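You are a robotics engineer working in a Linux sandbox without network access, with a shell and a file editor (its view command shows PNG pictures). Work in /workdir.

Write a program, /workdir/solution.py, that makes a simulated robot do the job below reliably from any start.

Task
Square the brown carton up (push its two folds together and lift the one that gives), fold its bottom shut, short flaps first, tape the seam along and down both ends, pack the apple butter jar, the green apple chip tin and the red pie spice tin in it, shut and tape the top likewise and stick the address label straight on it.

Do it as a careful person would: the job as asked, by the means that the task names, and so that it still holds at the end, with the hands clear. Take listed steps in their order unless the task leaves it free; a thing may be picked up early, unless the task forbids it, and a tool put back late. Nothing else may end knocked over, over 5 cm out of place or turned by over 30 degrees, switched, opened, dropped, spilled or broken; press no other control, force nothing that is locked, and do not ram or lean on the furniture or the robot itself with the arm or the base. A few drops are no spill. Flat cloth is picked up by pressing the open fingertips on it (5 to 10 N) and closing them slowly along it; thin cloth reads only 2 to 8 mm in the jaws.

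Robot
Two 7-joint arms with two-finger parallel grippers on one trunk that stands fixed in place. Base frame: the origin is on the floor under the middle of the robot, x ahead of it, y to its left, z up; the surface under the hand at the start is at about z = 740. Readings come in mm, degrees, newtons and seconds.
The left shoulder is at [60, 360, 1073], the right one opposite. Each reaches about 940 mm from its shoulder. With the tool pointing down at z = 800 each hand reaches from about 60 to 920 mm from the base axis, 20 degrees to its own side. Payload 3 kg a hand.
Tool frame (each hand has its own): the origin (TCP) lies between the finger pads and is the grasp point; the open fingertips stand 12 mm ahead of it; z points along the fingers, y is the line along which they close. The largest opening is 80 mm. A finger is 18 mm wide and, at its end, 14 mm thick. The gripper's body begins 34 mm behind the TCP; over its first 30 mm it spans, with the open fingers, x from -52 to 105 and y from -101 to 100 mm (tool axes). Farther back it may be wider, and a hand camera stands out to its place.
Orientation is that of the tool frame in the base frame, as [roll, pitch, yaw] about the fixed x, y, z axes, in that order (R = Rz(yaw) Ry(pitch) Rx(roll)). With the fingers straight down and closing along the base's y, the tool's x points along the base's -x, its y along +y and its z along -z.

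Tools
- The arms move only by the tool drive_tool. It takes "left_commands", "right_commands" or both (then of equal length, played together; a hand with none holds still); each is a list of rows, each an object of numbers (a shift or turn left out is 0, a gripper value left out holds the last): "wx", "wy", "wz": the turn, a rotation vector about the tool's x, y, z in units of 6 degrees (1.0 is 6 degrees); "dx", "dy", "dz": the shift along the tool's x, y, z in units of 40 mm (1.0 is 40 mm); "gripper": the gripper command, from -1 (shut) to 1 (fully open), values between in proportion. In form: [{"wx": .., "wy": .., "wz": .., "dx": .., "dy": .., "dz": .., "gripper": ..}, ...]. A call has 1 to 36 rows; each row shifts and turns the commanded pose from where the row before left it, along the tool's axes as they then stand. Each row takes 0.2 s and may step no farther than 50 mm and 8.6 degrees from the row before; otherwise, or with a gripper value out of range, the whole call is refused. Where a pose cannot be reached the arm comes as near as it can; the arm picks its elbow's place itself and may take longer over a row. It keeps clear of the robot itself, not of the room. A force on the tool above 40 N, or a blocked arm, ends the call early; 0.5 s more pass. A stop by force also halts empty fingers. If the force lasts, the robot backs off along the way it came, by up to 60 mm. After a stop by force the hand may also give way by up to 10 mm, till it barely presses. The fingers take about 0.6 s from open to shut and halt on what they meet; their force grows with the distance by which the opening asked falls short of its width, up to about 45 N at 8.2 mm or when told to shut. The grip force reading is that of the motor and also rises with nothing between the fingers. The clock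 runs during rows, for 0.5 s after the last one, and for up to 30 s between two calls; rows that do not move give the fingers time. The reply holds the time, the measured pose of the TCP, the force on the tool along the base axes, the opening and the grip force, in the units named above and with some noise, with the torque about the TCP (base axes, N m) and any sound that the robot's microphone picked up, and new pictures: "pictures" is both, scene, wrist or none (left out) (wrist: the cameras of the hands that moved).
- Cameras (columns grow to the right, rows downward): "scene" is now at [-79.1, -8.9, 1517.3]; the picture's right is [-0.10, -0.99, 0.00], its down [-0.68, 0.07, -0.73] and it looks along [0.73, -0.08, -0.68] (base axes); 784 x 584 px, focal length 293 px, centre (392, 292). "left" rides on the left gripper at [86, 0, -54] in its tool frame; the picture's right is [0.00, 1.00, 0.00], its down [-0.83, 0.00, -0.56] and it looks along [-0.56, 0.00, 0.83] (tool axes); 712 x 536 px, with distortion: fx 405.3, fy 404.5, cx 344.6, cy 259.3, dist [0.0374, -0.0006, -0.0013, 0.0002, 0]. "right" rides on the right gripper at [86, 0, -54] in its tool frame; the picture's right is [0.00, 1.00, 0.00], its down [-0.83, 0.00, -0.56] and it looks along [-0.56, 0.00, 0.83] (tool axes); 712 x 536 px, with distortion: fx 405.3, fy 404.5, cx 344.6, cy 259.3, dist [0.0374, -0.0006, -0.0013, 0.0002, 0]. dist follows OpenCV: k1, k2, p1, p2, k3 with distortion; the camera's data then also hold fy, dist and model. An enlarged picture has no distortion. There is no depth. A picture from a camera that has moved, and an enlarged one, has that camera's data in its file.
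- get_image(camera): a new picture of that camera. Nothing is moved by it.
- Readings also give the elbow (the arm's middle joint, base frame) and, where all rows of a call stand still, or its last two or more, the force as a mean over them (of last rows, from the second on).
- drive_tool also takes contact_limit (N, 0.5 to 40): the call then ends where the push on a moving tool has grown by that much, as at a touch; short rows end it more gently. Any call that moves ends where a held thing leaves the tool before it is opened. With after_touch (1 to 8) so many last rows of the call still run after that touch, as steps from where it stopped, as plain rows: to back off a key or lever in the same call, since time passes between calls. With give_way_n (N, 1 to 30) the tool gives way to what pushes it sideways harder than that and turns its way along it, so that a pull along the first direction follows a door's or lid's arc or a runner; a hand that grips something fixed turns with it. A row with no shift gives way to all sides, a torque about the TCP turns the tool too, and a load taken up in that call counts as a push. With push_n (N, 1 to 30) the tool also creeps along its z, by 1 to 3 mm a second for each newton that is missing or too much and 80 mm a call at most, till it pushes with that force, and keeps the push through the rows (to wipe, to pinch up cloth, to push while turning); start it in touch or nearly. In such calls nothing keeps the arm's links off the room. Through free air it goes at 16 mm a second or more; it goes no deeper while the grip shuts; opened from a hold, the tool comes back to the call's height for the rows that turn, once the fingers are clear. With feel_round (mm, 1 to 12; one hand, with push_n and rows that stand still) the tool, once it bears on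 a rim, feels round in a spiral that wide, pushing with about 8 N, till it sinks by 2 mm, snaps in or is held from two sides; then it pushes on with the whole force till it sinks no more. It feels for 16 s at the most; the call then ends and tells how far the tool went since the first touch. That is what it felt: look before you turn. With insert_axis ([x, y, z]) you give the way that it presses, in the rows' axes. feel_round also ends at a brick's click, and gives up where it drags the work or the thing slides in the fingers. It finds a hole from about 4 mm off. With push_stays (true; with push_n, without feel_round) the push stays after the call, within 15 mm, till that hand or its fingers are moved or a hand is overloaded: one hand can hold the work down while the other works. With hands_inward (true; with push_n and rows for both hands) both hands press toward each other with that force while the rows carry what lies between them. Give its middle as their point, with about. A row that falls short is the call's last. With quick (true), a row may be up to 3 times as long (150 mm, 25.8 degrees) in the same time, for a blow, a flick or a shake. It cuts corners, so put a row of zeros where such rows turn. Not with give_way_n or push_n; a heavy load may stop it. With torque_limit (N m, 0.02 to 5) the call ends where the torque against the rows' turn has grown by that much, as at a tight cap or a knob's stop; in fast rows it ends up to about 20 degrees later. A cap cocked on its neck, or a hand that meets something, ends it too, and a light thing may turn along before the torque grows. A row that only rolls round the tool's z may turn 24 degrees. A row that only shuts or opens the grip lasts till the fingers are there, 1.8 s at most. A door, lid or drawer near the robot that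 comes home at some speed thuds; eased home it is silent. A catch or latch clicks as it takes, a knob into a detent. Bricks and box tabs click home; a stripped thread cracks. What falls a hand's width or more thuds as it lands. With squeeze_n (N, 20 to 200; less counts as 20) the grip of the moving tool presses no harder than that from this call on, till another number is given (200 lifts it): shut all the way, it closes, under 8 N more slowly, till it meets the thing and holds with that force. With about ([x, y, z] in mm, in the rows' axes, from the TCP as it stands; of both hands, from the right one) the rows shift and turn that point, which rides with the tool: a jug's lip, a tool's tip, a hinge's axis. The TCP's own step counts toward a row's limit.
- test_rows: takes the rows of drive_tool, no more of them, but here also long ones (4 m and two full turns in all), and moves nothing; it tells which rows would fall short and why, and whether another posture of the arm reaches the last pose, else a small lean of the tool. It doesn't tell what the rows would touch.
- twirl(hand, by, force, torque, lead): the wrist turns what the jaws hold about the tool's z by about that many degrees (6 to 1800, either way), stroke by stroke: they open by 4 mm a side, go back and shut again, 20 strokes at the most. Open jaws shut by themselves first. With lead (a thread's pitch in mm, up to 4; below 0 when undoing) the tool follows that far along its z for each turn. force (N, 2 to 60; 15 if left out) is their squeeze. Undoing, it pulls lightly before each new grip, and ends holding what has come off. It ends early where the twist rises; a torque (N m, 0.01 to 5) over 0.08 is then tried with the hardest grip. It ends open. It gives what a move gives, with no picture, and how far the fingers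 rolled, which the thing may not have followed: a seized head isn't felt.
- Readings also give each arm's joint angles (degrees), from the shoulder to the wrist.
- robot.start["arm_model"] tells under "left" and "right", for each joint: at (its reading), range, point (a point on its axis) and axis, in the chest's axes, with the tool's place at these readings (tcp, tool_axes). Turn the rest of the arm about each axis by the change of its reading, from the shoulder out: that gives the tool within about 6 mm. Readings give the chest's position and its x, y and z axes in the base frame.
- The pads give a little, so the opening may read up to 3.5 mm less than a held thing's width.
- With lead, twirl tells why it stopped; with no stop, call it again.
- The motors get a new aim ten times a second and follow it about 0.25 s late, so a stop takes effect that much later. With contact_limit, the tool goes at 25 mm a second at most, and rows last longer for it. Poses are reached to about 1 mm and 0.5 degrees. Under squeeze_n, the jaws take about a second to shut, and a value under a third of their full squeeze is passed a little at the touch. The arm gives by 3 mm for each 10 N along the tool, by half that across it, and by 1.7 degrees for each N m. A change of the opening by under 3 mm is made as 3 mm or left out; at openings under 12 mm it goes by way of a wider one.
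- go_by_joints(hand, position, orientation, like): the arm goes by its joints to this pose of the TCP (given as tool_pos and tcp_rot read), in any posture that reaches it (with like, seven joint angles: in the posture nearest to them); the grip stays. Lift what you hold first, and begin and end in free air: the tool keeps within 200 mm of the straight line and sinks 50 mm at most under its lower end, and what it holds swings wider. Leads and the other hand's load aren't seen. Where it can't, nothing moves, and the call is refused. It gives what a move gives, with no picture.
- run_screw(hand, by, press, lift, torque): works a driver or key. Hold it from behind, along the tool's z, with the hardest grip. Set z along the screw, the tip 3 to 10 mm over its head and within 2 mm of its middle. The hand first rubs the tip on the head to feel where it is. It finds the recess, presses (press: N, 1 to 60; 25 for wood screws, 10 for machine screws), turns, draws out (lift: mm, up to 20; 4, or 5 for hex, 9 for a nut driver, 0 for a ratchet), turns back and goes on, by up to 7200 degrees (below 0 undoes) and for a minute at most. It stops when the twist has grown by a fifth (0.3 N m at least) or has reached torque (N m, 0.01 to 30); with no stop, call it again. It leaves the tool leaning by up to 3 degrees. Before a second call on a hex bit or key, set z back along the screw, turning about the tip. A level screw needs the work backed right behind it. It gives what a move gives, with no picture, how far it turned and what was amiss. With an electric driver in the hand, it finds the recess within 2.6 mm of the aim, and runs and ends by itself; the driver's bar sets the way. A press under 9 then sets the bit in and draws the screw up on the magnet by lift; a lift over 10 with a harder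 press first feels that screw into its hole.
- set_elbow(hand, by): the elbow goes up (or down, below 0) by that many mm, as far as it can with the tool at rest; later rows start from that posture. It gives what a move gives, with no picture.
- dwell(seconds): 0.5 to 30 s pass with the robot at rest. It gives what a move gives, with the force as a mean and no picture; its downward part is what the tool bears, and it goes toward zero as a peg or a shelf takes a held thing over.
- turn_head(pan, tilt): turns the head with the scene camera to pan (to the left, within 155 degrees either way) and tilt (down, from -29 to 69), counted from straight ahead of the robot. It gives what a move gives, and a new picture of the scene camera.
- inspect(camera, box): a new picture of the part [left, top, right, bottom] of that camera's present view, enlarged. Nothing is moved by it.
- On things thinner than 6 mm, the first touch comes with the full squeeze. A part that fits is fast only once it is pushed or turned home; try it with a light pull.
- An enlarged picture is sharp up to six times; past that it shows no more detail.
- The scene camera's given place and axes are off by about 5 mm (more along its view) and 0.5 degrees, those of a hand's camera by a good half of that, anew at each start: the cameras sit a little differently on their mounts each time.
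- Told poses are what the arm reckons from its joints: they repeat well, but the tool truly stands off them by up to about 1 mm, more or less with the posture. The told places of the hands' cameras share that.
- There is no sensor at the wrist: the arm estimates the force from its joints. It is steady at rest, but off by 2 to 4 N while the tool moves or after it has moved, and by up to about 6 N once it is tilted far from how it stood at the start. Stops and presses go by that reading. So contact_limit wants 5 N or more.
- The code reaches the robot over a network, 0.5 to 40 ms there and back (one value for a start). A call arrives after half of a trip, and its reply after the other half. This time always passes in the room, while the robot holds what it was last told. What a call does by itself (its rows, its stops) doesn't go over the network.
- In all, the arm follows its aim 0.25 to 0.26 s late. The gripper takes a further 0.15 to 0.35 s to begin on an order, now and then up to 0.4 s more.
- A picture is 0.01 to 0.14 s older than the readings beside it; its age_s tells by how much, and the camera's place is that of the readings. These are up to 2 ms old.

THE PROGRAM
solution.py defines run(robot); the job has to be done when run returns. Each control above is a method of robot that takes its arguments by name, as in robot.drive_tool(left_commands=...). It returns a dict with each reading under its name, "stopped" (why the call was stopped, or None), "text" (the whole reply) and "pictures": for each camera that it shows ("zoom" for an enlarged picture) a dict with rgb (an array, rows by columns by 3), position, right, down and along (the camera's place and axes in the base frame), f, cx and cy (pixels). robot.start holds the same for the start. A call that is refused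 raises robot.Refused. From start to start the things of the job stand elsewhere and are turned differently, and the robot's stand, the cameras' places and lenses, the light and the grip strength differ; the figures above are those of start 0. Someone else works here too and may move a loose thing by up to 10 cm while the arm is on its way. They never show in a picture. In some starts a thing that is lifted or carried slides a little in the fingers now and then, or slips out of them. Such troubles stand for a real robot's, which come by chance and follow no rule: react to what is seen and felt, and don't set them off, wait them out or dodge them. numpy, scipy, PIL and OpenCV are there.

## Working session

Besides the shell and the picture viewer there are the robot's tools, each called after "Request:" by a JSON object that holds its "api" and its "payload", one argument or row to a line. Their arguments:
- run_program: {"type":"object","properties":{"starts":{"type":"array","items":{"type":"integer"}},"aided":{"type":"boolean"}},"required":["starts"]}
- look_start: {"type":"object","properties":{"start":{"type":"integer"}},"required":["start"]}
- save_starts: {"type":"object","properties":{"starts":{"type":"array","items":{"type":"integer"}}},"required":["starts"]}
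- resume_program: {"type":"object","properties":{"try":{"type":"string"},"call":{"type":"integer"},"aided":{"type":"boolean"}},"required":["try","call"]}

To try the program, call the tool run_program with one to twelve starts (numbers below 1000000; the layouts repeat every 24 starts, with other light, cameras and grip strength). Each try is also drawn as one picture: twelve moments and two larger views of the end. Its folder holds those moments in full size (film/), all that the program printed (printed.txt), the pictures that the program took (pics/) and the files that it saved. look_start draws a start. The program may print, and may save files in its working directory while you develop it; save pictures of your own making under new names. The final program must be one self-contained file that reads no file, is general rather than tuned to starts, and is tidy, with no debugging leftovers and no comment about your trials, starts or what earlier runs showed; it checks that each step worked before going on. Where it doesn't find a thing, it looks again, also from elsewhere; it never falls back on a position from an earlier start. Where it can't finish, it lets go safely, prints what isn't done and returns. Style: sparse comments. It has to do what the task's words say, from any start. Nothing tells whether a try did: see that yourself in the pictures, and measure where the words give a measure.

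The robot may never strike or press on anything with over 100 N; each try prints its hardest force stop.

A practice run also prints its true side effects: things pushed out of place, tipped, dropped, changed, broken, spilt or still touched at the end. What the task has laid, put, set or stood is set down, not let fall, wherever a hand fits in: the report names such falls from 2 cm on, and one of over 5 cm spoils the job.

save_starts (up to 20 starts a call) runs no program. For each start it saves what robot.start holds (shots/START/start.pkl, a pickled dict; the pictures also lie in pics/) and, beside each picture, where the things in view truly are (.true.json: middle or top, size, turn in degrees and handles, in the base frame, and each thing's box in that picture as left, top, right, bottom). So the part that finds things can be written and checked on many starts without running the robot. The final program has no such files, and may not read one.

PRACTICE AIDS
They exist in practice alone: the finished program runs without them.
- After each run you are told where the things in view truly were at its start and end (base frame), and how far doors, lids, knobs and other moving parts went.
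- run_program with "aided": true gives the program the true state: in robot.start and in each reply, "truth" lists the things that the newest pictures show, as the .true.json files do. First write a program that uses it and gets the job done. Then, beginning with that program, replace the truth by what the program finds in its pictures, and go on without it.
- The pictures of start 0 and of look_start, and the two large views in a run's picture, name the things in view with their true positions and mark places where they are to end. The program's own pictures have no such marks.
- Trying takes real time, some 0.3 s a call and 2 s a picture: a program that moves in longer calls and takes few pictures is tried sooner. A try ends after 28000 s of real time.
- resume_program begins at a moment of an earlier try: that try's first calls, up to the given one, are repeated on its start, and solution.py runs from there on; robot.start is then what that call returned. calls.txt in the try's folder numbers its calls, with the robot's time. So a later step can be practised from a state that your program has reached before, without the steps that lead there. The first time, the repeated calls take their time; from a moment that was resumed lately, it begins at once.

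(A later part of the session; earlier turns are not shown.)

```bash
cd /workdir && ls && wc -l src/*
```

```text
__pycache__
aik.py
bak
dev
ds.py
go.sh
kin.py
lg.sh
lib.py
margins.py
mk.sh
mkstate.py
mont.py
pics
runs
shots
solution.py
src
start0
t1.py
t10.py
t11.py
t12.py
t13.py
t14.py
t15.py
t16.py
t17.py
t18.py
t19.py
t2.py
t20.py
t21.py
t22.py
t23.py
t24.py
t3.py
t4.py
t5.py
t6.py
t7.py
t8.py
t9.py
tools.py
v
x.sh
  125 src/a_math.py
   97 src/b_things.py
  298 src/c_eyes.py
  199 src/d_arms.py
   78 src/e_sight.py
  270 src/f_job.py
  197 src/g_square.py
  126 src/h_close.py
  261 src/i_tape.py
  176 src/j_pack.py
  121 src/k_label.py
   33 src/z_run.py
 1981 total
```

```bash
cd /workdir && cat src/j_pack.py src/z_run.py
```

```text
# ---------------------------------------------------------------- turning over and packing

def stands_on_end(job):
    """From the head, the carton looks much the same either way up, so a hand looks from the side too."""
    shapes = (lambda p: carton_on_end(p[:3], p[3:]), lambda p: standing_carton(p[:3], p[3:], 90, False))
    options = dict(reaches=(30, 20, 10, 5, 3, 3), doubt=V(30, 30, 15, 2, 2, 2, 2), slack=3)
    job.arms.home()
    views = [job.eyes.zoom_at(job.box, 220, 260), job.eyes.look_over('left', job.box, 450, 220, job.box[2] + 90)]
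    job.arms.home()
    for shifts in ((0,), (-70, 0, 70)):
        fits = [(*fit(shape, V(*job.box + shift, *OPEN), views, 'card', **options), k)
                for k, shape in enumerate(shapes) for shift in block(shifts, shifts, (0,))]
        found, share, k = max(fits, key=lambda f: f[1])
        if share > 0.6:
            job.box = found[:3]
            return k == 0
    raise Trouble('the carton is not seen standing')


def tip_on_end(job):
    """Two level hands take the carton by its long walls and turn it a quarter, its bottom going away."""
    if stands_on_end(job) or not seam_taped(job, locate_standing(job, SHUT, close=True)):
        return
    arms, start = job.arms, job.box.copy()
    ahead, left = heading(start[2]), heading(start[2] + 90)
    back, up = 62, 150
    reach = HALF_LENGTH + CARD / 2 + back
    end = V(job.site.work[0] + 60, max(100, job.site.work[1] + 40), TABLE)

    def hands(legs, off):
        """Each leg: the angle turned, the height of the grip and how far it has come to the end."""
        grip = level(start) - back * ahead
        return [[pose(grip + t * (end - grip) + z * Z + side * (85.5 + off) * left, rot(left, angle - 20) @ aim(-side * left, Z))
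                 for angle, z, t in legs] for side in (1, -1)]

    arms.move(*hands([(0, 240, 0)], 55), jaws={'left': 34, 'right': 34})
    arms.move(*hands([(0, up, 0)], 16), step=25)
    arms.move(*hands([(0, up, 0)], -4), step=5, wait=2)
    way = [(a, up * cos(a) + reach * sin(a) + 14, a / 90) for a in range(0, 91, 10)]
    arms.move(*hands(way, -4), step=15, turn=6)
    arms.move(*hands([(90, reach - 1, 1)], -4), step=4, wait=1)
    arms.move(*hands([(90, reach - 1, 1)], 10), step=5)
    arms.move(*hands([(90, reach + 50, 1)], 30), step=25)
    job.box = V(*(end + (LONG_HINGE + FLAP - up) * ahead)[:2], start[2])
    if not stands_on_end(job):
        raise Trouble('the carton has not turned over')


def stand_upright(job):
    arms, work = job.arms, job.site.work
    if stands_on_end(job):
        ahead = heading(job.box[2])
        T = hang_by_flap(job, level(job.box, TABLE + 2 * HALF_LENGTH + CARD / 2) - SHORT_HINGE * ahead, ahead)
        hanging = pose(level(job.box, TABLE + 270), down(job.box[2] + 90))
        U = pose(level(work, TABLE + 150) + HALF_LENGTH * heading(work[2]), down(work[2] + 90))
        way = [shifted(T, 50 * Z), between(shifted(T, 90 * Z), hanging, 0.5), hanging, shifted(U, 45 * Z)]
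        arms.go('left', way, step=25, turn=6)
        arms.go('left', U, step=8, wait=2)
        arms.grip('left', 30)
        arms.go('left', shifted(U, 60 * Z), step=15)
        job.box = work.copy()
        if stands_on_end(job):
            raise Trouble('the carton has not come upright')
    job.bottom_up = False
    locate_standing(job, OPEN)


def spread_long_flaps(job):
    """Bends them outward, so that the hand's body can come down to the rim."""
    def at(hand, angle, off=0, up=0):
        inward = heading(job.box[2] + (-90 if hand == 'left' else 90))
        along, inner = sin(angle) * inward + cos(angle) * Z, cos(angle) * inward - sin(angle) * Z
        point = level(job.box, job.rim() + up) - HALF_WIDTH * inward + 48 * along + (1.75 + off) * inner
        return touching(aim(sin(20) * inward - cos(20) * Z, -inward), point, inner)

    arms = job.arms
    locate_standing(job, job.flaps, close=True)
    arms.move(*[[at(h, 0, -30, 120), at(h, 0, 16, 50)] for h in HANDS], jaws={'left': 60, 'right': 60})
    arms.move(*[[at(h, 0, 16)] + [at(h, a) for a in range(-10, -101, -15)] for h in HANDS], step=10, wait=2)
    arms.move(*[[at(h, -70), at(h, -45, 5), at(h, -45, 5, 100), HOME[h]] for h in HANDS], step=25)
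    locate_standing(job, SPREAD, OPEN)
    if job.flaps[[LEFT, RIGHT]].max() > -30:
        raise Trouble('the long flaps have not stayed spread')


def erect_long_flaps(job):
    """Pushes them just past upright; they spring back to lean out a little, clear of the short flaps."""
    def at(hand, angle, off=0, up=0):
        inward = heading(job.box[2] + (-90 if hand == 'left' else 90))
        along, outer = sin(angle) * inward + cos(angle) * Z, sin(angle) * Z - cos(angle) * inward
        R = aim(sin(22) * inward - cos(22) * Z, -inward)
        point = level(job.box, job.rim() + up) - (HALF_WIDTH + off) * inward + 52 * along + 1.75 * outer
        return pose(point - R @ V(-9, 0, TIP), R)

    arms = job.arms
    locate_standing(job, job.flaps)
    arms.move(*[[at(h, -50, 35, 100), at(h, -50, 35)] for h in HANDS], jaws={'left': 60, 'right': 60}, step=30)
    arms.move(*[[at(h, a) for a in np.linspace(-50, 7, 6)] for h in HANDS], step=12, wait=2)
    arms.move(*[[at(h, -38), at(h, -38, 20, 100), HOME[h]] for h in HANDS], step=25)
    locate_standing(job, SPREAD / 4, SPREAD)
    if job.flaps[[LEFT, RIGHT]].min() < -25:
        raise Trouble('the long flaps have not come up')


def goods_inside(job):
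    """The goods seen in the open carton, each with its place along it."""
    inside = {}
    for side in (180, 90):
        view = job.eyes.look_over('left', job.box, 350, 100, job.box[2] + side)
        for good in GOODS:
            plan = Plan((job.box[0] - 100, job.box[0] + 100), (job.box[1] - 70, job.box[1] + 70), TABLE + good.height)
            for blob in plan.blobs(plan.tone(view, good.colour) > 0.5, 500, 14)[:1]:
                place, share = fit(lambda p: placed(pose(6 * Z), lid(good, p)), blob.mean(0), [view], good.colour)
                inside[good] = level((place if share > 0.5 else blob.mean(0)) - job.box[:2], 0) @ heading(job.box[2])
        if job.lifted in inside:
            break
    return inside


def beside_carton(job, good, start):
    """Where to raise a good: well in from the table's edges and within reach, in case it falls and rolls."""
    best = V((job.eyes.table.front + 830) / 2, job.box[1] + 300, 0)
    for spot in sorted(best + block(range(-90, 61, 15), (-30, 0, 30), (0,)), key=partial(apart, best)):
        end = Clasp(*spot[:2], start.z, job.box[2] + 180, start.tilt)
        free = all(apart(spot, place) > 85 for other, place in job.goods.items() if other != good)
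        if free and leeway('left', clasp_pose(end), clasp_pose(end, 190)) > 10:
            return end
    return start


def pack_good(good, job):
    """The jar goes to the far end, the green tin to the near one and the small red tin between them."""
    arms = job.arms
    locate_standing(job, job.flaps)
    inside = goods_inside(job) if job.lifted == good else job.packed
    if good not in inside:
        locate_goods(job)
        start = packing_clasp(good, job.obstacles())
        if start is None:
            put_aside(job, list(job.goods))
            raise Trouble(f'there was no room for the hand at the {good.name}')
        way = carrying_way(job, good, start, beside_carton(job, good, start))
        take_good(job, good, approach(job, good, start))
        job.lifted = good
        arms.go('left', way, step=20, turn=6)
        lower_into_box(job, good, np.mean(list(inside.values())) if len(inside) == 2 else good.along)
        inside = goods_inside(job)
    if good not in inside:
        raise Trouble(f'the {good.name} is not seen in the carton')
    job.packed = inside
    del job.goods[good]


def lower_into_box(job, good, along):
    """Goes as deep as the hand's body lets it, which comes to lie on the spread flaps."""
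    arms, T, width = job.arms, job.arms.aimed['left'], job.arms.opening('left')
    z = job.rim() + 2 - 37 * cos(good.tilt) + 22 * abs(sin(good.tilt))
    high = job.rim() + FLAP + good.height + 15
    arms.go('left', pose(level(T[:3, 3], high), T[:3, :3]), step=25)
    for across in (0, 12, -12):
        U = clasp_pose((*job.on_box(along, across, z), job.box[2] + 180, good.tilt))
        arms.go('left', [pose(level(U[:3, 3], max(z + 62, arms.aimed['left'][2, 3])), U[:3, :3]), shifted(U, 62 * Z)], step=25, wait=1)
        if not holds(arms, good):
            raise Trouble(f'the {good.name} slipped out of the fingers')
        if not arms.go('left', U, step=5, wait=1, contact_limit=14) or arms.pose('left')[2, 3] < z + 12:
            break
        arms.go('left', shifted(U, 62 * Z), step=15)
    else:
        raise Trouble(f'there is no room for the {good.name} in the carton')
    push = 12 if abs(good.tilt) > 10 else 20
    arms.go('left', [], wait=5, push_n=push, push_stays=True)
    arms.go('left', [], jaws=width + 12, wait=5, push_n=push)
    arms.sync('left')
    arms.go('left', pose(level(U[:3, 3], high), U[:3, :3]), step=25)


# ---------------------------------------------------------------- the job

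STEPS = (  # what it is, how it is done and how often it may be tried
    ('finding the things', look_round, 2),
    ('making room', make_room, 6),
    ('squaring the carton up', square_up, 4),
    ('standing it bottom up', stand_bottom_up, 3),
    ('folding the bottom shut', fold_flaps, 4),
    ('taping the bottom', tape_seam, 3),
    ('tipping the carton on end', tip_on_end, 3),
    ('standing it upright', stand_upright, 3),
    ('spreading the top flaps', spread_long_flaps, 3),
    *((f'packing the {good.name}', partial(pack_good, good), 8) for good in GOODS),
    ('raising the top flaps', erect_long_flaps, 3),
    ('folding the top shut', fold_flaps, 4),
    ('taping the top', tape_seam, 3),
    ('sticking the label on', stick_label, 1),
    ('pressing the label down', press_label, 2),
    ('putting the tape gun back', return_gun, 3))


def run(robot):
    job = Job(robot)
    for k, (_, step, tries) in enumerate(STEPS):
        try:
            job.attempt(step, tries)
        except Exception as trouble:
            print(f'Stopped: {trouble}. Not done: {", ".join(name for name, _, _ in STEPS[k:])}.')
            job.arms.let_go()
            return
    print('The carton is packed, taped and labelled.')
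```

```bash
cd /workdir && cat src/i_tape.py
```

```text
# ---------------------------------------------------------------- taping

# The hand in the gun's frame. So tilted, the camera's housing backs the handle against the roll's weight.
GUN_GRIP = pose((-36, -18.4, -6), aim(V(sin(13.5), 0, -cos(13.5)), -X))
GUN_SLIDING_GRIP = pose((-45, -18.4, 13), aim(-Z, -X))
ROLLER, ROLLER_RADIUS = V(141.5, -51.9, -1), 12


def locate_gun(job):
    job.gun = job.eyes.search('tape gun', find_gun, 'right')
    T = gun_frame(job.gun) @ GUN_GRIP
    job.arms.go('right', shifted(T, 120 * Z - 29 * heading(job.gun[2])), jaws=50, wait=2)
    place = best_fit(gun_red_parts, [job.gun], job.eyes.look('right'), 'red', 0.6, reaches=(10, 5, 3, 2))
    if place is None:
        raise Trouble('the tape gun is not where it was')
    job.gun = place


def holds_gun(arms):
    return 16 < arms.opening('right') < 28


def grip_gun(job, grip):
    arms, T = job.arms, gun_frame(job.gun) @ grip
    arms.go('right', pose(level(T[:3, 3], TABLE + 75), T[:3, :3]), jaws=46, step=25)
    if arms.go('right', T, step=10, wait=1, contact_limit=12):
        raise Trouble('the fingers struck the tape gun')
    arms.grip('right', 0)
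    if not holds_gun(arms):
        raise Trouble('the fingers missed the tape gun')
    return T


def slide_gun(job, to):
    arms, T = job.arms, grip_gun(job, GUN_SLIDING_GRIP)
    U = gun_frame(to) @ GUN_SLIDING_GRIP
    arms.go('right', [shifted(T, 1.5 * Z), shifted(U, 1.5 * Z), U], step=12, wait=1)
    arms.grip('right', 50, wait=1)
    arms.go('right', shifted(U, 45 * Z), step=20)
    job.gun = to


def room_for_gun(job, near):
    """The nearest place for the gun where the hand that holds it keeps clear of the label feeder."""
    outline = cv2.convexHull(np.vstack(feeder(job.label) + label_sheet(job.label))[:, :2].astype(np.float32))
    for shift in range(0, 90, 5):
        place = near - shift * Y
        points = carry(gun_frame(place) @ GUN_GRIP, HAND_POINTS)
        if all(cv2.pointPolygonTest(outline, tuple(p[:2]), True) < -14 for p in points[points[:, 2] < LABEL_Z + 8]):
            break
    return place


def take_gun(job):
    """Lifts the gun from wherever it lies; job.gun is then where it is to be put down."""
    locate_gun(job)
    if job.gun_home is None:
        job.gun_home = job.gun
    place = room_for_gun(job, job.gun)
    if apart(place, job.gun) > 7:
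        slide_gun(job, place)
        locate_gun(job)
    T = grip_gun(job, GUN_GRIP)
    job.arms.go('right', shifted(T, 120 * Z), step=15, wait=2)
    if not holds_gun(job.arms):
        raise Trouble('the tape gun slipped out of the fingers')
    job.gun = room_for_gun(job, job.gun_home)


def gun_way(job):
    """From over the gun's place to beside the carton. It turns nose down near the robot, where the arm has room."""
    T = gun_frame(job.gun) @ GUN_GRIP
    turning = pose((min(T[0, 3], 630), -400, 985), T[:3, :3])
    return [shifted(T, 120 * Z), turning, shifted(roller_at(job, 20, job.rim() + 70, 0), -200 * Y)]


def put_gun_down(job):
    arms, T, way = job.arms, gun_frame(job.gun) @ GUN_GRIP, gun_way(job)
    arms.go('right', way[::-1] if arms.aimed['right'][2, 2] > -0.7 else way[0], step=25, turn=6)
    arms.go('right', shifted(T, 0.5 * Z), step=5, wait=2, contact_limit=9)
    arms.grip('right', 46, wait=1)
    arms.go('right', shifted(T, 110 * Z), step=25)


def return_gun(job):
    locate_gun(job)
    if apart(job.gun, job.gun_home) > 100 or abs(wrap(job.gun[2] - job.gun_home[2])) > 20:
        take_gun(job)
        put_gun_down(job)
        locate_gun(job)
    if apart(job.gun, job.gun_home) > 15:
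        slide_gun(job, job.gun_home)
        job.gun = job.eyes.search('tape gun', find_gun, 'right')
    job.arms.home()
    if apart(job.gun, job.gun_home) > 25:
        raise Trouble('the tape gun is not back in its place')


def roller_at(job, along, z, lean):
    """The hand's pose for the gun with its roller there on the seam, its handle leaning away from the robot."""
    ahead = heading(job.box[2])
    nose, roll_side = -cos(lean) * Z - sin(lean) * ahead, cos(lean) * ahead - sin(lean) * Z
    R = np.column_stack([nose, roll_side, np.cross(nose, roll_side)])
    return pose(job.on_box(along, 0, z) - R @ ROLLER, R) @ GUN_GRIP


def hold_flaps(job):
    def hold(dz):
        return pose(job.on_box(-75, 0, job.rim() + 2 + TIP + dz), down(job.box[2] + 180))

    arms = job.arms
    arms.go('left', [hold(110), hold(60)], jaws=70, step=30, wait=1)
    idle = arms.force('left')[2]
    arms.go('left', hold(8), step=8)
    arms.go('left', hold(-7), step=4, wait=2)
    if arms.force('left')[2] - idle < 6:
        raise Trouble('the fingers have not come down on the flaps')


def hold_from_the_side(job):
    """Once tape holds the far half of the seam, the left hand makes way for the gun."""
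    arms, top = job.arms, job.rim() + 1.75
    ahead, left = heading(job.box[2]), heading(job.box[2] + 90)

    def side(dz):
        return touching(aim(-left - Z, left), job.on_box(10, 56, top + dz), Z)

    T = arms.aimed['left']
    arms.go('left', shifted(T, 25 * Z), step=8)
    arms.go('left', [shifted(T, 40 * Z + 60 * left - 20 * ahead), shifted(T, 60 * Z + 160 * left - 20 * ahead),
                     shifted(side(60), 110 * left), side(25)], jaws=60)
    arms.go('left', side(-10), step=8, wait=2)


def run_tape(job):
    """Up the far wall, along the seam and down the near wall, where a tilt of the gun cuts the tape.

    The roller is felt onto each face and lifted round the corners, on which it would jam.
    """
    arms, top, ahead = job.arms, job.rim() + 1.75, heading(job.box[2])
    wall, shut = HALF_LENGTH + CARD / 2 + ROLLER_RADIUS, arms.opening('right')

    def at(along, dz, lean, sag=0):
        T = roller_at(job, along, top + dz, lean)
        return turned(T, T[:3, 3], np.cross(Z, ahead), -sag)

    def pried():
        """The angle by which the gun has turned between the jaws, going by their opening."""
        return (arms.opening('right') - shut) / 0.26

    def bear(way, normal, push, give):
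        """How far into the face the roller is aimed to push so hard, with give mm for a newton.

        It pushes harder while no tape is heard to rip off the roll. Where the push pries the jaws open
        first, it also tells how much more would be needed.
        """
        idle, width, depth = arms.force('right') @ normal, arms.opening('right'), push * give * 0.7
        rips = arms.heard['rip']
        for _ in range(6):
            arms.go('right', way(depth), step=4, wait=2)
            missing = (push + 4 * (arms.heard['rip'] == rips) - (arms.force('right') @ normal - idle)) * give
            if missing < 1.5 * give:
                return depth + min(missing, 0), 0
            if arms.opening('right') > width + 0.35:
                return depth, 5
            depth += min(missing, 4)
        raise Trouble('the roller does not bear on the carton')

    def roll(*way):
        if arms.go('right', way, step=5, wait=1, contact_limit=15):
            raise Trouble('the tape gun caught on the carton')

    arms.go('right', gun_way(job), step=25, turn=6)
    for harder in (0, 3, 6):
        arms.go('right', at(140, 45, -4), step=25, turn=6)
        arms.go('right', at(wall + 14, -47, -4), step=20, wait=2)
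        depth, more = bear(lambda d: at(wall - d, -47, -4), ahead, 6.5, 1.1)
        snaps, far = arms.heard['snap'], wall - depth - more - harder
        roll(at(far, -10, -4), at(far, -2, -4), at(far + 4, 20, -4))
        arms.go('right', at(94, 20, 5), step=6, turn=4, wait=2)
        high = ROLLER_RADIUS - bear(lambda d: at(94, ROLLER_RADIUS - d, 5), Z, 8, 0.5)[0]
        if arms.heard['snap'] == snaps:
            break
        arms.go('right', at(94, 45, 5), step=10)
    roll(at(20, high, 15))
    hold_from_the_side(job)
    roll(at(-40, high - 1, 8), at(-98, high - 1.5, 5))
    # The flatter the gun lies, the less the wall's push pries a weak grip open.
    flat = np.interp(arms.squeeze('right'), (20, 30), (-76, -64))
    arms.go('right', [at(-108, high + 6, 0), at(-wall - 4, high, -30), at(-wall - 7, -9, flat)], step=12, turn=5, wait=2)
    sag = pried()
    depth, more = bear(lambda d: at(d - wall, -9, flat, sag), -ahead, 6.5, 0.7)
    roll(at(depth + more / 2 - wall, -50, flat, sag))
    for depth, lean in ((50, -52), (50, -42), (50, -38), (50, -35), (48, -31)):
        arms.go('right', at(2 - wall, -depth, lean, pried()), turn=3, wait=1)
        if 'snap' in arms.last['text']:
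            break
    arms.go('right', shifted(arms.aimed['right'], -28 * ahead), step=15)
    job.tape_run = True


def leave_seam(job):
    """The gun comes off the carton before the hand that steadies it."""
    arms, top = job.arms, job.rim() + 1.75
    roller = carry(arms.aimed['right'] @ inverse(GUN_GRIP), ROLLER)
    over_carton = roller[1] > job.box[1] - 100
    if over_carton:
        arms.go('right', shifted(arms.aimed['right'], max(0, top + 45 - roller[2]) * Z), step=15)
    T = arms.aimed['left']
    arms.go('left', [shifted(T, 70 * Z), shifted(T, 100 * Z + 80 * heading(job.box[2] + 90)), HOME['left']], step=30)
    if over_carton:
        arms.go('right', roller_at(job, -60, top + 80, 0), step=25, turn=6)


def taped(job, view, stations, least):
    """Whether at nearly all the stations (along, z) the carton's middle differs in colour from its sides."""
    def colours(across):
        points = np.array([[job.on_box(along, b, z) for b in across] for along, z in stations])
        return np.log(np.median(sample(view.rgb, view.project(points)), axis=1) + 10)

    sides = (colours(range(-55, -36, 2)) + colours(range(37, 56, 2))) / 2
    return (np.linalg.norm(colours(range(-12, 13, 2)) - sides, axis=1) > least).mean() > 0.9


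def seam_taped(job, views):
    stations = [(along, job.rim() + 1.75) for along in range(-90, 91, 6)]
    return job.flaps[[LEFT, RIGHT]].min() > 70 and any(taped(job, view, stations, 0.08) for view in views)


def fully_taped(job):
    def end_taped(view, along):
        return taped(job, view, [(along, top - depth) for depth in range(12, 36, 2)], 0.25)

    views = locate_standing(job, SHUT, SPRUNG, close=True)
    top, wall = job.rim() + 1.75, HALF_LENGTH + CARD / 2
    if not (seam_taped(job, views) and end_taped(views[0], -wall)):
        return False
    aside = pose(job.on_box(40, 120, top + 120), down(job.box[2] + 100))
    job.arms.go('left', aside, jaws=80)
    view = job.eyes.look_over('left', job.on_box(wall, 0, 0), top - TABLE + 110, 75, job.box[2] + 15)
    job.arms.go('left', aside)
    return end_taped(view, wall)


def tape_seam(job):
    if not (job.tape_run and fully_taped(job)):
        locate_standing(job, SPRUNG, SHUT, close=True)
        job.attempt(take_gun)
        try:
            hold_flaps(job)
            run_tape(job)
        finally:
            leave_seam(job)
            if holds_gun(job.arms):
                put_gun_down(job)
        if not fully_taped(job):
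            job.tape_run = False
            raise Trouble('the tape does not run along the seam and down both ends')
    job.tape_run = False
```

```bash
cd /workdir && cat src/f_job.py
```

```text
# ---------------------------------------------------------------- the job's state

Site = namedtuple('Site', 'work flat shelf')


class Job:
    def __init__(self, robot):
        self.arms = Arms(robot)
        self.eyes = Eyes(self.arms)
        self.goods = {}  # those that stand on the table
        self.packed = {}
        self.fold_heights = itertools.cycle((9, 10.5, 8))
        self.box = self.gun = self.gun_home = self.label = self.site = self.lifted = None
        self.squeezed, self.bottom_up, self.flaps, self.tape_run = False, True, OPEN, False

    def rim(self):
        """The height of the upper long flaps' hinges."""
        return TABLE + 2 * LONG_HINGE + (FLAP if self.bottom_up else CARD / 2) + 0.5

    def on_box(self, along, across, z):
        return level(self.box, z) + along * heading(self.box[2]) + across * heading(self.box[2] + 90)

    def attempt(self, step, tries=3):
        """Repeats a step, which looks afresh each time, until it works."""
        for tries_left in reversed(range(tries)):
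            try:
                return step(self)
            except Trouble as trouble:
                if not tries_left:
                    raise
                print(f'Trying again: {trouble}')
                self.arms.let_go()

    def obstacles(self):
        return self.goods if self.bottom_up else {**self.goods, OPEN_CARTON: self.box}

    def locate_flat_carton(self):
        self.arms.home()
        place = find_flat_carton(self.eyes.zoom_at(self.box, 230), self.eyes.table)
        self.box = self.eyes.search('flat carton', find_flat_carton, 'left') if place is None else place

    def locate_box(self, name, shape, guesses=((),), doubt=(), above=0):
        """Fits the carton's place near where it should be, and any further parameters from their guesses."""
        eyes, options = self.eyes, dict(doubt=V(30, 30, 15, *doubt), slack=1.8)
        looks = ((partial(eyes.zoom_at, self.box, 150, 260), (0,)), (partial(eyes.zoom_at, self.box, 250, 260), (-70, 0, 70)),
                 (partial(eyes.look_over, 'left', self.box, 480, 220), (-70, 0, 70)))
        self.arms.home()
        for look, shifts in looks:
            views = [look()]
            starts = [V(*self.box + shift, *guess) for shift in block(shifts, shifts, (0,)) for guess in guesses]
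            found = best_fit(shape, starts, views[0], 'card', 0.7, reaches=(30, 20, 10, 5, 3, 2), **options)
            if found is not None:
                break
        else:
            raise Trouble(f'the carton is not seen {name}')
        if above:
            views.append(eyes.look_over('left', found, above, 170, found[2] + 180))
            found, _ = fit(shape, found, views, 'card', (5, 3, 2), **options)
        self.arms.home('left')
        self.box = found[:3]
        return found[3:], views


def look_round(job):
    """Finds everything and picks the places to work at."""
    eyes = job.eyes
    job.arms.home()
    job.box = eyes.survey()
    job.gun = eyes.search('tape gun', find_gun, 'right')
    job.label = eyes.search('address label', find_label, 'right')
    for good in GOODS:
        job.goods[good] = look_for(job, good)[:2]
    feeder_side = feeder(job.label)[0][:, 1].max()
    table = eyes.table
    free_to = table.front + 380 if table.leaflet is None else table.leaflet[:, 0].min()
    x = max(table.front + 90, np.clip(free_to - 225, 525, 610))
    flat = V(x, max(40, feeder_side + 305), -90)
    # This place and turn of the seam leave the taping arm the most room in its joints.
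    y, azimuth = (np.interp(x, (525, 610, 645), values) for values in ((80, 10, -15), (10, 1, -3)))
    work = V(x, max(y, feeder_side + 130), azimuth)
    job.site = Site(work, flat, max(flat[1] + 335, job.box[1] + 250))


# ---------------------------------------------------------------- the jar and the tins

HAND_POINTS = np.vstack([block((-9, 9), (-54, -40, 40, 54), (TIP,)), block((-9, 9), (-66, 66), (-9,)),
                         block((-28, 28), range(-102, 103, 17), (-37, -68, -100)), block((-52,), (-20, 20), (-45, -83)),
                         block((50, 68, 86), (-13, 13), (-37,)), block((105,), (-13, 13), (-52,)),
                         drum((0, 0), 48, (-110, -140))[::3]])
FIRM, SHALLOW = 16, 6  # how far from a good's top the TCP holds it
RAISING = ((180, -30), (0, 50))  # turns and tilts from which the hand can bring a fallen good upright

# The camera lies toward the azimuth; a positive tilt raises it.
Clasp = namedtuple('Clasp', 'x y z azimuth tilt')


def clasp_pose(clasp, up=0):
    x, y, z, azimuth, tilt = clasp
    return pose((x, y, z + up), aim(sin(tilt) * heading(azimuth) - cos(tilt) * Z, heading(azimuth)))


def clasp_way(start, end, up):
    return [clasp_pose(clasp, up) for clasp in np.linspace(start, end, 10)]


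def upright_clasps(good, place, tilts, depth):
    return [Clasp(*place, TABLE + good.height - depth, azimuth, tilt) for tilt in tilts for azimuth in range(75, 256, 15)]


def fallen_clasps(good, place, turns_and_tilts):
    grip = level(place) - (good.height / 2 - FIRM) * heading(place[2])
    return [Clasp(*grip[:2], TABLE + good.radius + 2, (place[2] + turn + 40) % 360 - 40, tilt) for turn, tilt in turns_and_tilts]


def room(good, things, points):
    """How far the points keep from the things other than that good."""
    return min([np.hypot(*(points[points[:, 2] < TABLE + other.height + 8, :2] - place[:2]).T).min(initial=999) - other.radius
                for other, place in things.items() if other != good], default=50)


def best_clasp(good, things, clasps):
    """The one in which the left hand keeps clearest of the other things and of its joints' limits, or None."""
    rated = []
    for clasp in clasps:
        clear = room(good, things, carry(clasp_pose(clasp), HAND_POINTS))
        margin = leeway('left', clasp_pose(clasp), clasp_pose(clasp, 110)) if clear > 7 else -1
        if margin > 5:
            rated.append((min(clear, 25) + min(margin, 25) - 0.3 * abs(clasp.tilt) - 0.04 * abs(clasp.azimuth - 180), clasp))
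    return max(rated)[1] if rated else None


def packing_clasp(good, things):
    return best_clasp(good, things, upright_clasps(good, things[good], [good.tilt], SHALLOW))


def holds(arms, good):
    return abs(arms.opening('left') + 1.5 - 2 * good.lid_radius) < 6


def look_for(job, good):
    return job.eyes.search(good.name, lambda view, table: find_good(view, table, good, job.gun), 'left')


def approach(job, good, clasp):
    """Brings the open hand over a standing good and aims the clasp anew by its camera."""
    arms, top = job.arms, TABLE + good.height - clasp.z
    arms.go('left', [clasp_pose(clasp, 130), clasp_pose(clasp, top + 50)], jaws=80)
    arms.go('left', clasp_pose(clasp, top + 26), step=15, wait=2)
    view = job.eyes.look('left')
    place, outlined = fit(partial(lid, good), V(*clasp[:2]), [view], good.colour, (10, 5, 3))
    filled = view.tone(good.colour)[silhouette(view, lid(good, place)) > 0].mean()
    if apart(place, clasp) > 10 or max(outlined, filled) < 0.55:
        raise Trouble(f'the {good.name} is not where it was')
    return Clasp(*place, *clasp[2:])


def take_good(job, good, clasp):
    arms = job.arms
    if arms.go('left', clasp_pose(clasp), step=10, wait=1, contact_limit=9):
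        raise Trouble(f'the fingers struck the {good.name}')
    arms.grip('left', 0)
    if not holds(arms, good):
        raise Trouble(f'the fingers missed the {good.name}')


def carrying_way(job, good, start, end):
    """Low over the table, where a fall does little harm: round the other things if it can be, else over them."""
    def detour(p):
        return apart(start, p) + apart(p, end)

    held = drum((0, 0), good.radius + 10, (TABLE + 10,))
    middle = np.add(start, end) / 2
    spots = block(np.arange(job.eyes.table.front + 50, max(start.x, end.x), 30), np.linspace(start.y, end.y, 7), (0,))
    for spot in [middle, *sorted(spots, key=detour)]:
        via = V(*spot[:2], *middle[2:])
        way = clasp_way(start, via, 26) + clasp_way(via, end, 26)[1:]
        swept = np.vstack([[*carry(T, HAND_POINTS), *held + level(T[:3, 3], 0)] for T in way[2:-2]])
        if room(good, job.obstacles(), swept) > 7 and leeway('left', *way[::3]) > 5:
            return way
    return clasp_way(start, end, 92)


def move_good(job, good, start, end):
    arms, way = job.arms, carrying_way(job, good, start, end)
    take_good(job, good, start)
    arms.go('left', way + [clasp_pose(end, 20)], step=20, turn=6)
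    if not holds(arms, good):
        raise Trouble(f'the {good.name} slipped out of the fingers')
    arms.go('left', clasp_pose(end, -1), step=5, wait=1, contact_limit=7)
    arms.grip('left', 80)
    arms.go('left', clasp_pose(end, 110), step=25)
    job.goods[good] = V(end.x, end.y)


def shelved(job, good):
    return job.goods[good][1] > job.site.shelf - 8 and packing_clasp(good, job.goods) is not None


def shelf_places(job, good):
    """Free places beside the working area from which this good, and those already there, can be packed."""
    table, shelf = job.eyes.table, job.site.shelf
    near = max(table.front + 50, 480)
    spots = block(np.arange(near, 810, 20), np.arange(shelf, table.left - 45, 20), (0,))[:, :2]
    for spacing, spot in itertools.product((95, 75), sorted(spots, key=lambda p: p[0] + 0.7 * p[1])):
        goods = {**job.goods, good: spot}
        if all(apart(spot, place) > spacing for other, place in goods.items() if other != good):
            if all(packing_clasp(other, goods) for other in goods if other == good or shelved(job, other)):
                yield spot


def plan_aside(job, goods):
    """The first of these goods that can be put aside, with the clasps for taking it and for setting it down."""
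    for good in goods:
        pick = partial(best_clasp, good, job.obstacles())
        start = pick(upright_clasps(good, job.goods[good], (0, -15, -25, -35, -42), FIRM))
        for spot in shelf_places(job, good) if start else ():
            end = pick(upright_clasps(good, spot, [start.tilt], FIRM))
            if end:
                return good, start, end
    raise Trouble('the goods stand so that the hand cannot get at them')


def put_aside(job, goods):
    good, start, end = plan_aside(job, goods)
    move_good(job, good, approach(job, good, start), end)


def plan_raising(job, good, place):
    """Clasps that stand a fallen good on the shelf or lay it where this can be done next, or None."""
    pick = partial(best_clasp, good, job.obstacles())
    for hold in (*RAISING, *itertools.product((180, 0), (0, -20, 25))):
        start = pick(fallen_clasps(good, place, [hold]))
        for spot in shelf_places(job, good) if start else ():
            if hold in RAISING:
                end = pick(upright_clasps(good, spot, [start.tilt - math.copysign(90, start.tilt)], FIRM))
            else:
                places = [p for p in block(spot[:1], spot[1:], range(-90, 91, 30)) if pick(fallen_clasps(good, p, RAISING))]
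                end = pick([clasp for p in places for clasp in fallen_clasps(good, p, [hold])])
            if end and leeway('left', *clasp_way(start, end, 60)) > 5:
                return start, end
    return None


def locate_goods(job):
    """Finds the goods that are still on the table, and stands up any that has fallen over."""
    for _ in range(6):
        places = {good: look_for(job, good) for good in job.goods}
        job.goods = {good: place[:2] for good, place in places.items()}
        fallen = next((good for good in places if len(places[good]) == 3), None)
        if fallen is None:
            return
        clasps = plan_raising(job, fallen, places[fallen])
        if clasps:
            job.arms.go('left', [clasp_pose(clasps[0], up) for up in (220, 130, 70)], jaws=80, step=30)
            move_good(job, fallen, *clasps)
        else:
            put_aside(job, [good for good in places if 0 < apart(places[good], places[fallen]) < 130])
    raise Trouble('the goods do not stay upright')


def make_room(job):
    for _ in range(6):
        locate_goods(job)
        in_the_way = [good for good in GOODS if not shelved(job, good)]
        if not in_the_way:
            return
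        put_aside(job, sorted(in_the_way, key=lambda good: -good.tilt))
    raise Trouble('the goods are still in the way')
```

```bash
cd /workdir && ls runs/099_start134 | head -30; grep -n "margin\|STAGE\|Trouble\|trouble" runs/099_start134/log.txt | head -80
```

```text
calls.txt
film
film.png
log.txt
pics
printed.txt
solution.py
state_fold1.json
state_look.json
state_room.json
state_square.json
state_stand.json
state_tape1.json
state_tip.json
state_upright.json
16:      margin search>find_gun red 0.85 0.6
18:      margin search>find_label white 1.00 0.6
20:      margin search>find_good gold 1.00 0.6
23:      margin search>find_good green 1.00 0.6
26:      margin search>find_good red 1.00 0.6
30:      margin search>find_good gold 1.00 0.6
33:      margin search>find_good green 1.00 0.6
36:      margin search>find_good red 1.00 0.6
51:      margin search>find_good gold 1.00 0.6
54:      margin search>find_good green 1.00 0.6
57:      margin search>find_good red 1.00 0.6
72:      margin search>find_good gold 1.00 0.6
75:      margin search>find_good green 1.00 0.6
78:      margin search>find_good red 1.00 0.6
93:      margin search>find_good gold 1.00 0.6
96:      margin search>find_good green 1.00 0.6
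99:      margin search>find_good red 1.00 0.6
130:      margin locate_lying>locate_box card 0.93 0.7
134:      margin locate_lying>locate_box card 0.93 0.7
147:      margin locate_standing>locate_box card 0.97 0.7
152:      margin locate_standing>locate_box card 0.98 0.7
165:      margin locate_standing>locate_box card 0.98 0.7
178:      margin locate_standing>locate_box card 0.93 0.7
193:      margin locate_standing>locate_box card 0.88 0.7
205:      margin locate_standing>locate_box card 0.90 0.7
213:      margin locate_standing>locate_box card 0.93 0.7
220:      margin search>find_gun red 0.85 0.6
223:      margin take_gun>locate_gun red 0.97 0.6
268:      margin locate_standing>locate_box card 0.83 0.7
274:      margin taped31 x 0.42 0.08
276:      margin taped12 x 1.15 0.25
282:      margin taped12 x 0.82 0.25
293:      margin locate_standing>locate_box card 0.79 0.7
307:      margin locate_standing>locate_box card 0.88 0.7
312:      margin locate_standing>locate_box card 0.87 0.7
326:      margin locate_standing>locate_box card 0.88 0.7
340:      margin locate_standing>locate_box card 0.88 0.7
348:!! FAILED spread at call 244: Trouble('stopped in row 7 (left hand): the force on the tool passed its limit at 41 N (the readings are from after the stop); the commanded pose is now the measured one')
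359:    raise Trouble(reply['stopped'])
360:<run_path>.Trouble: stopped in row 7 (left hand): the force on the tool passed its limit at 41 N (the readings are from after the stop); the commanded pose is now the measured one
```

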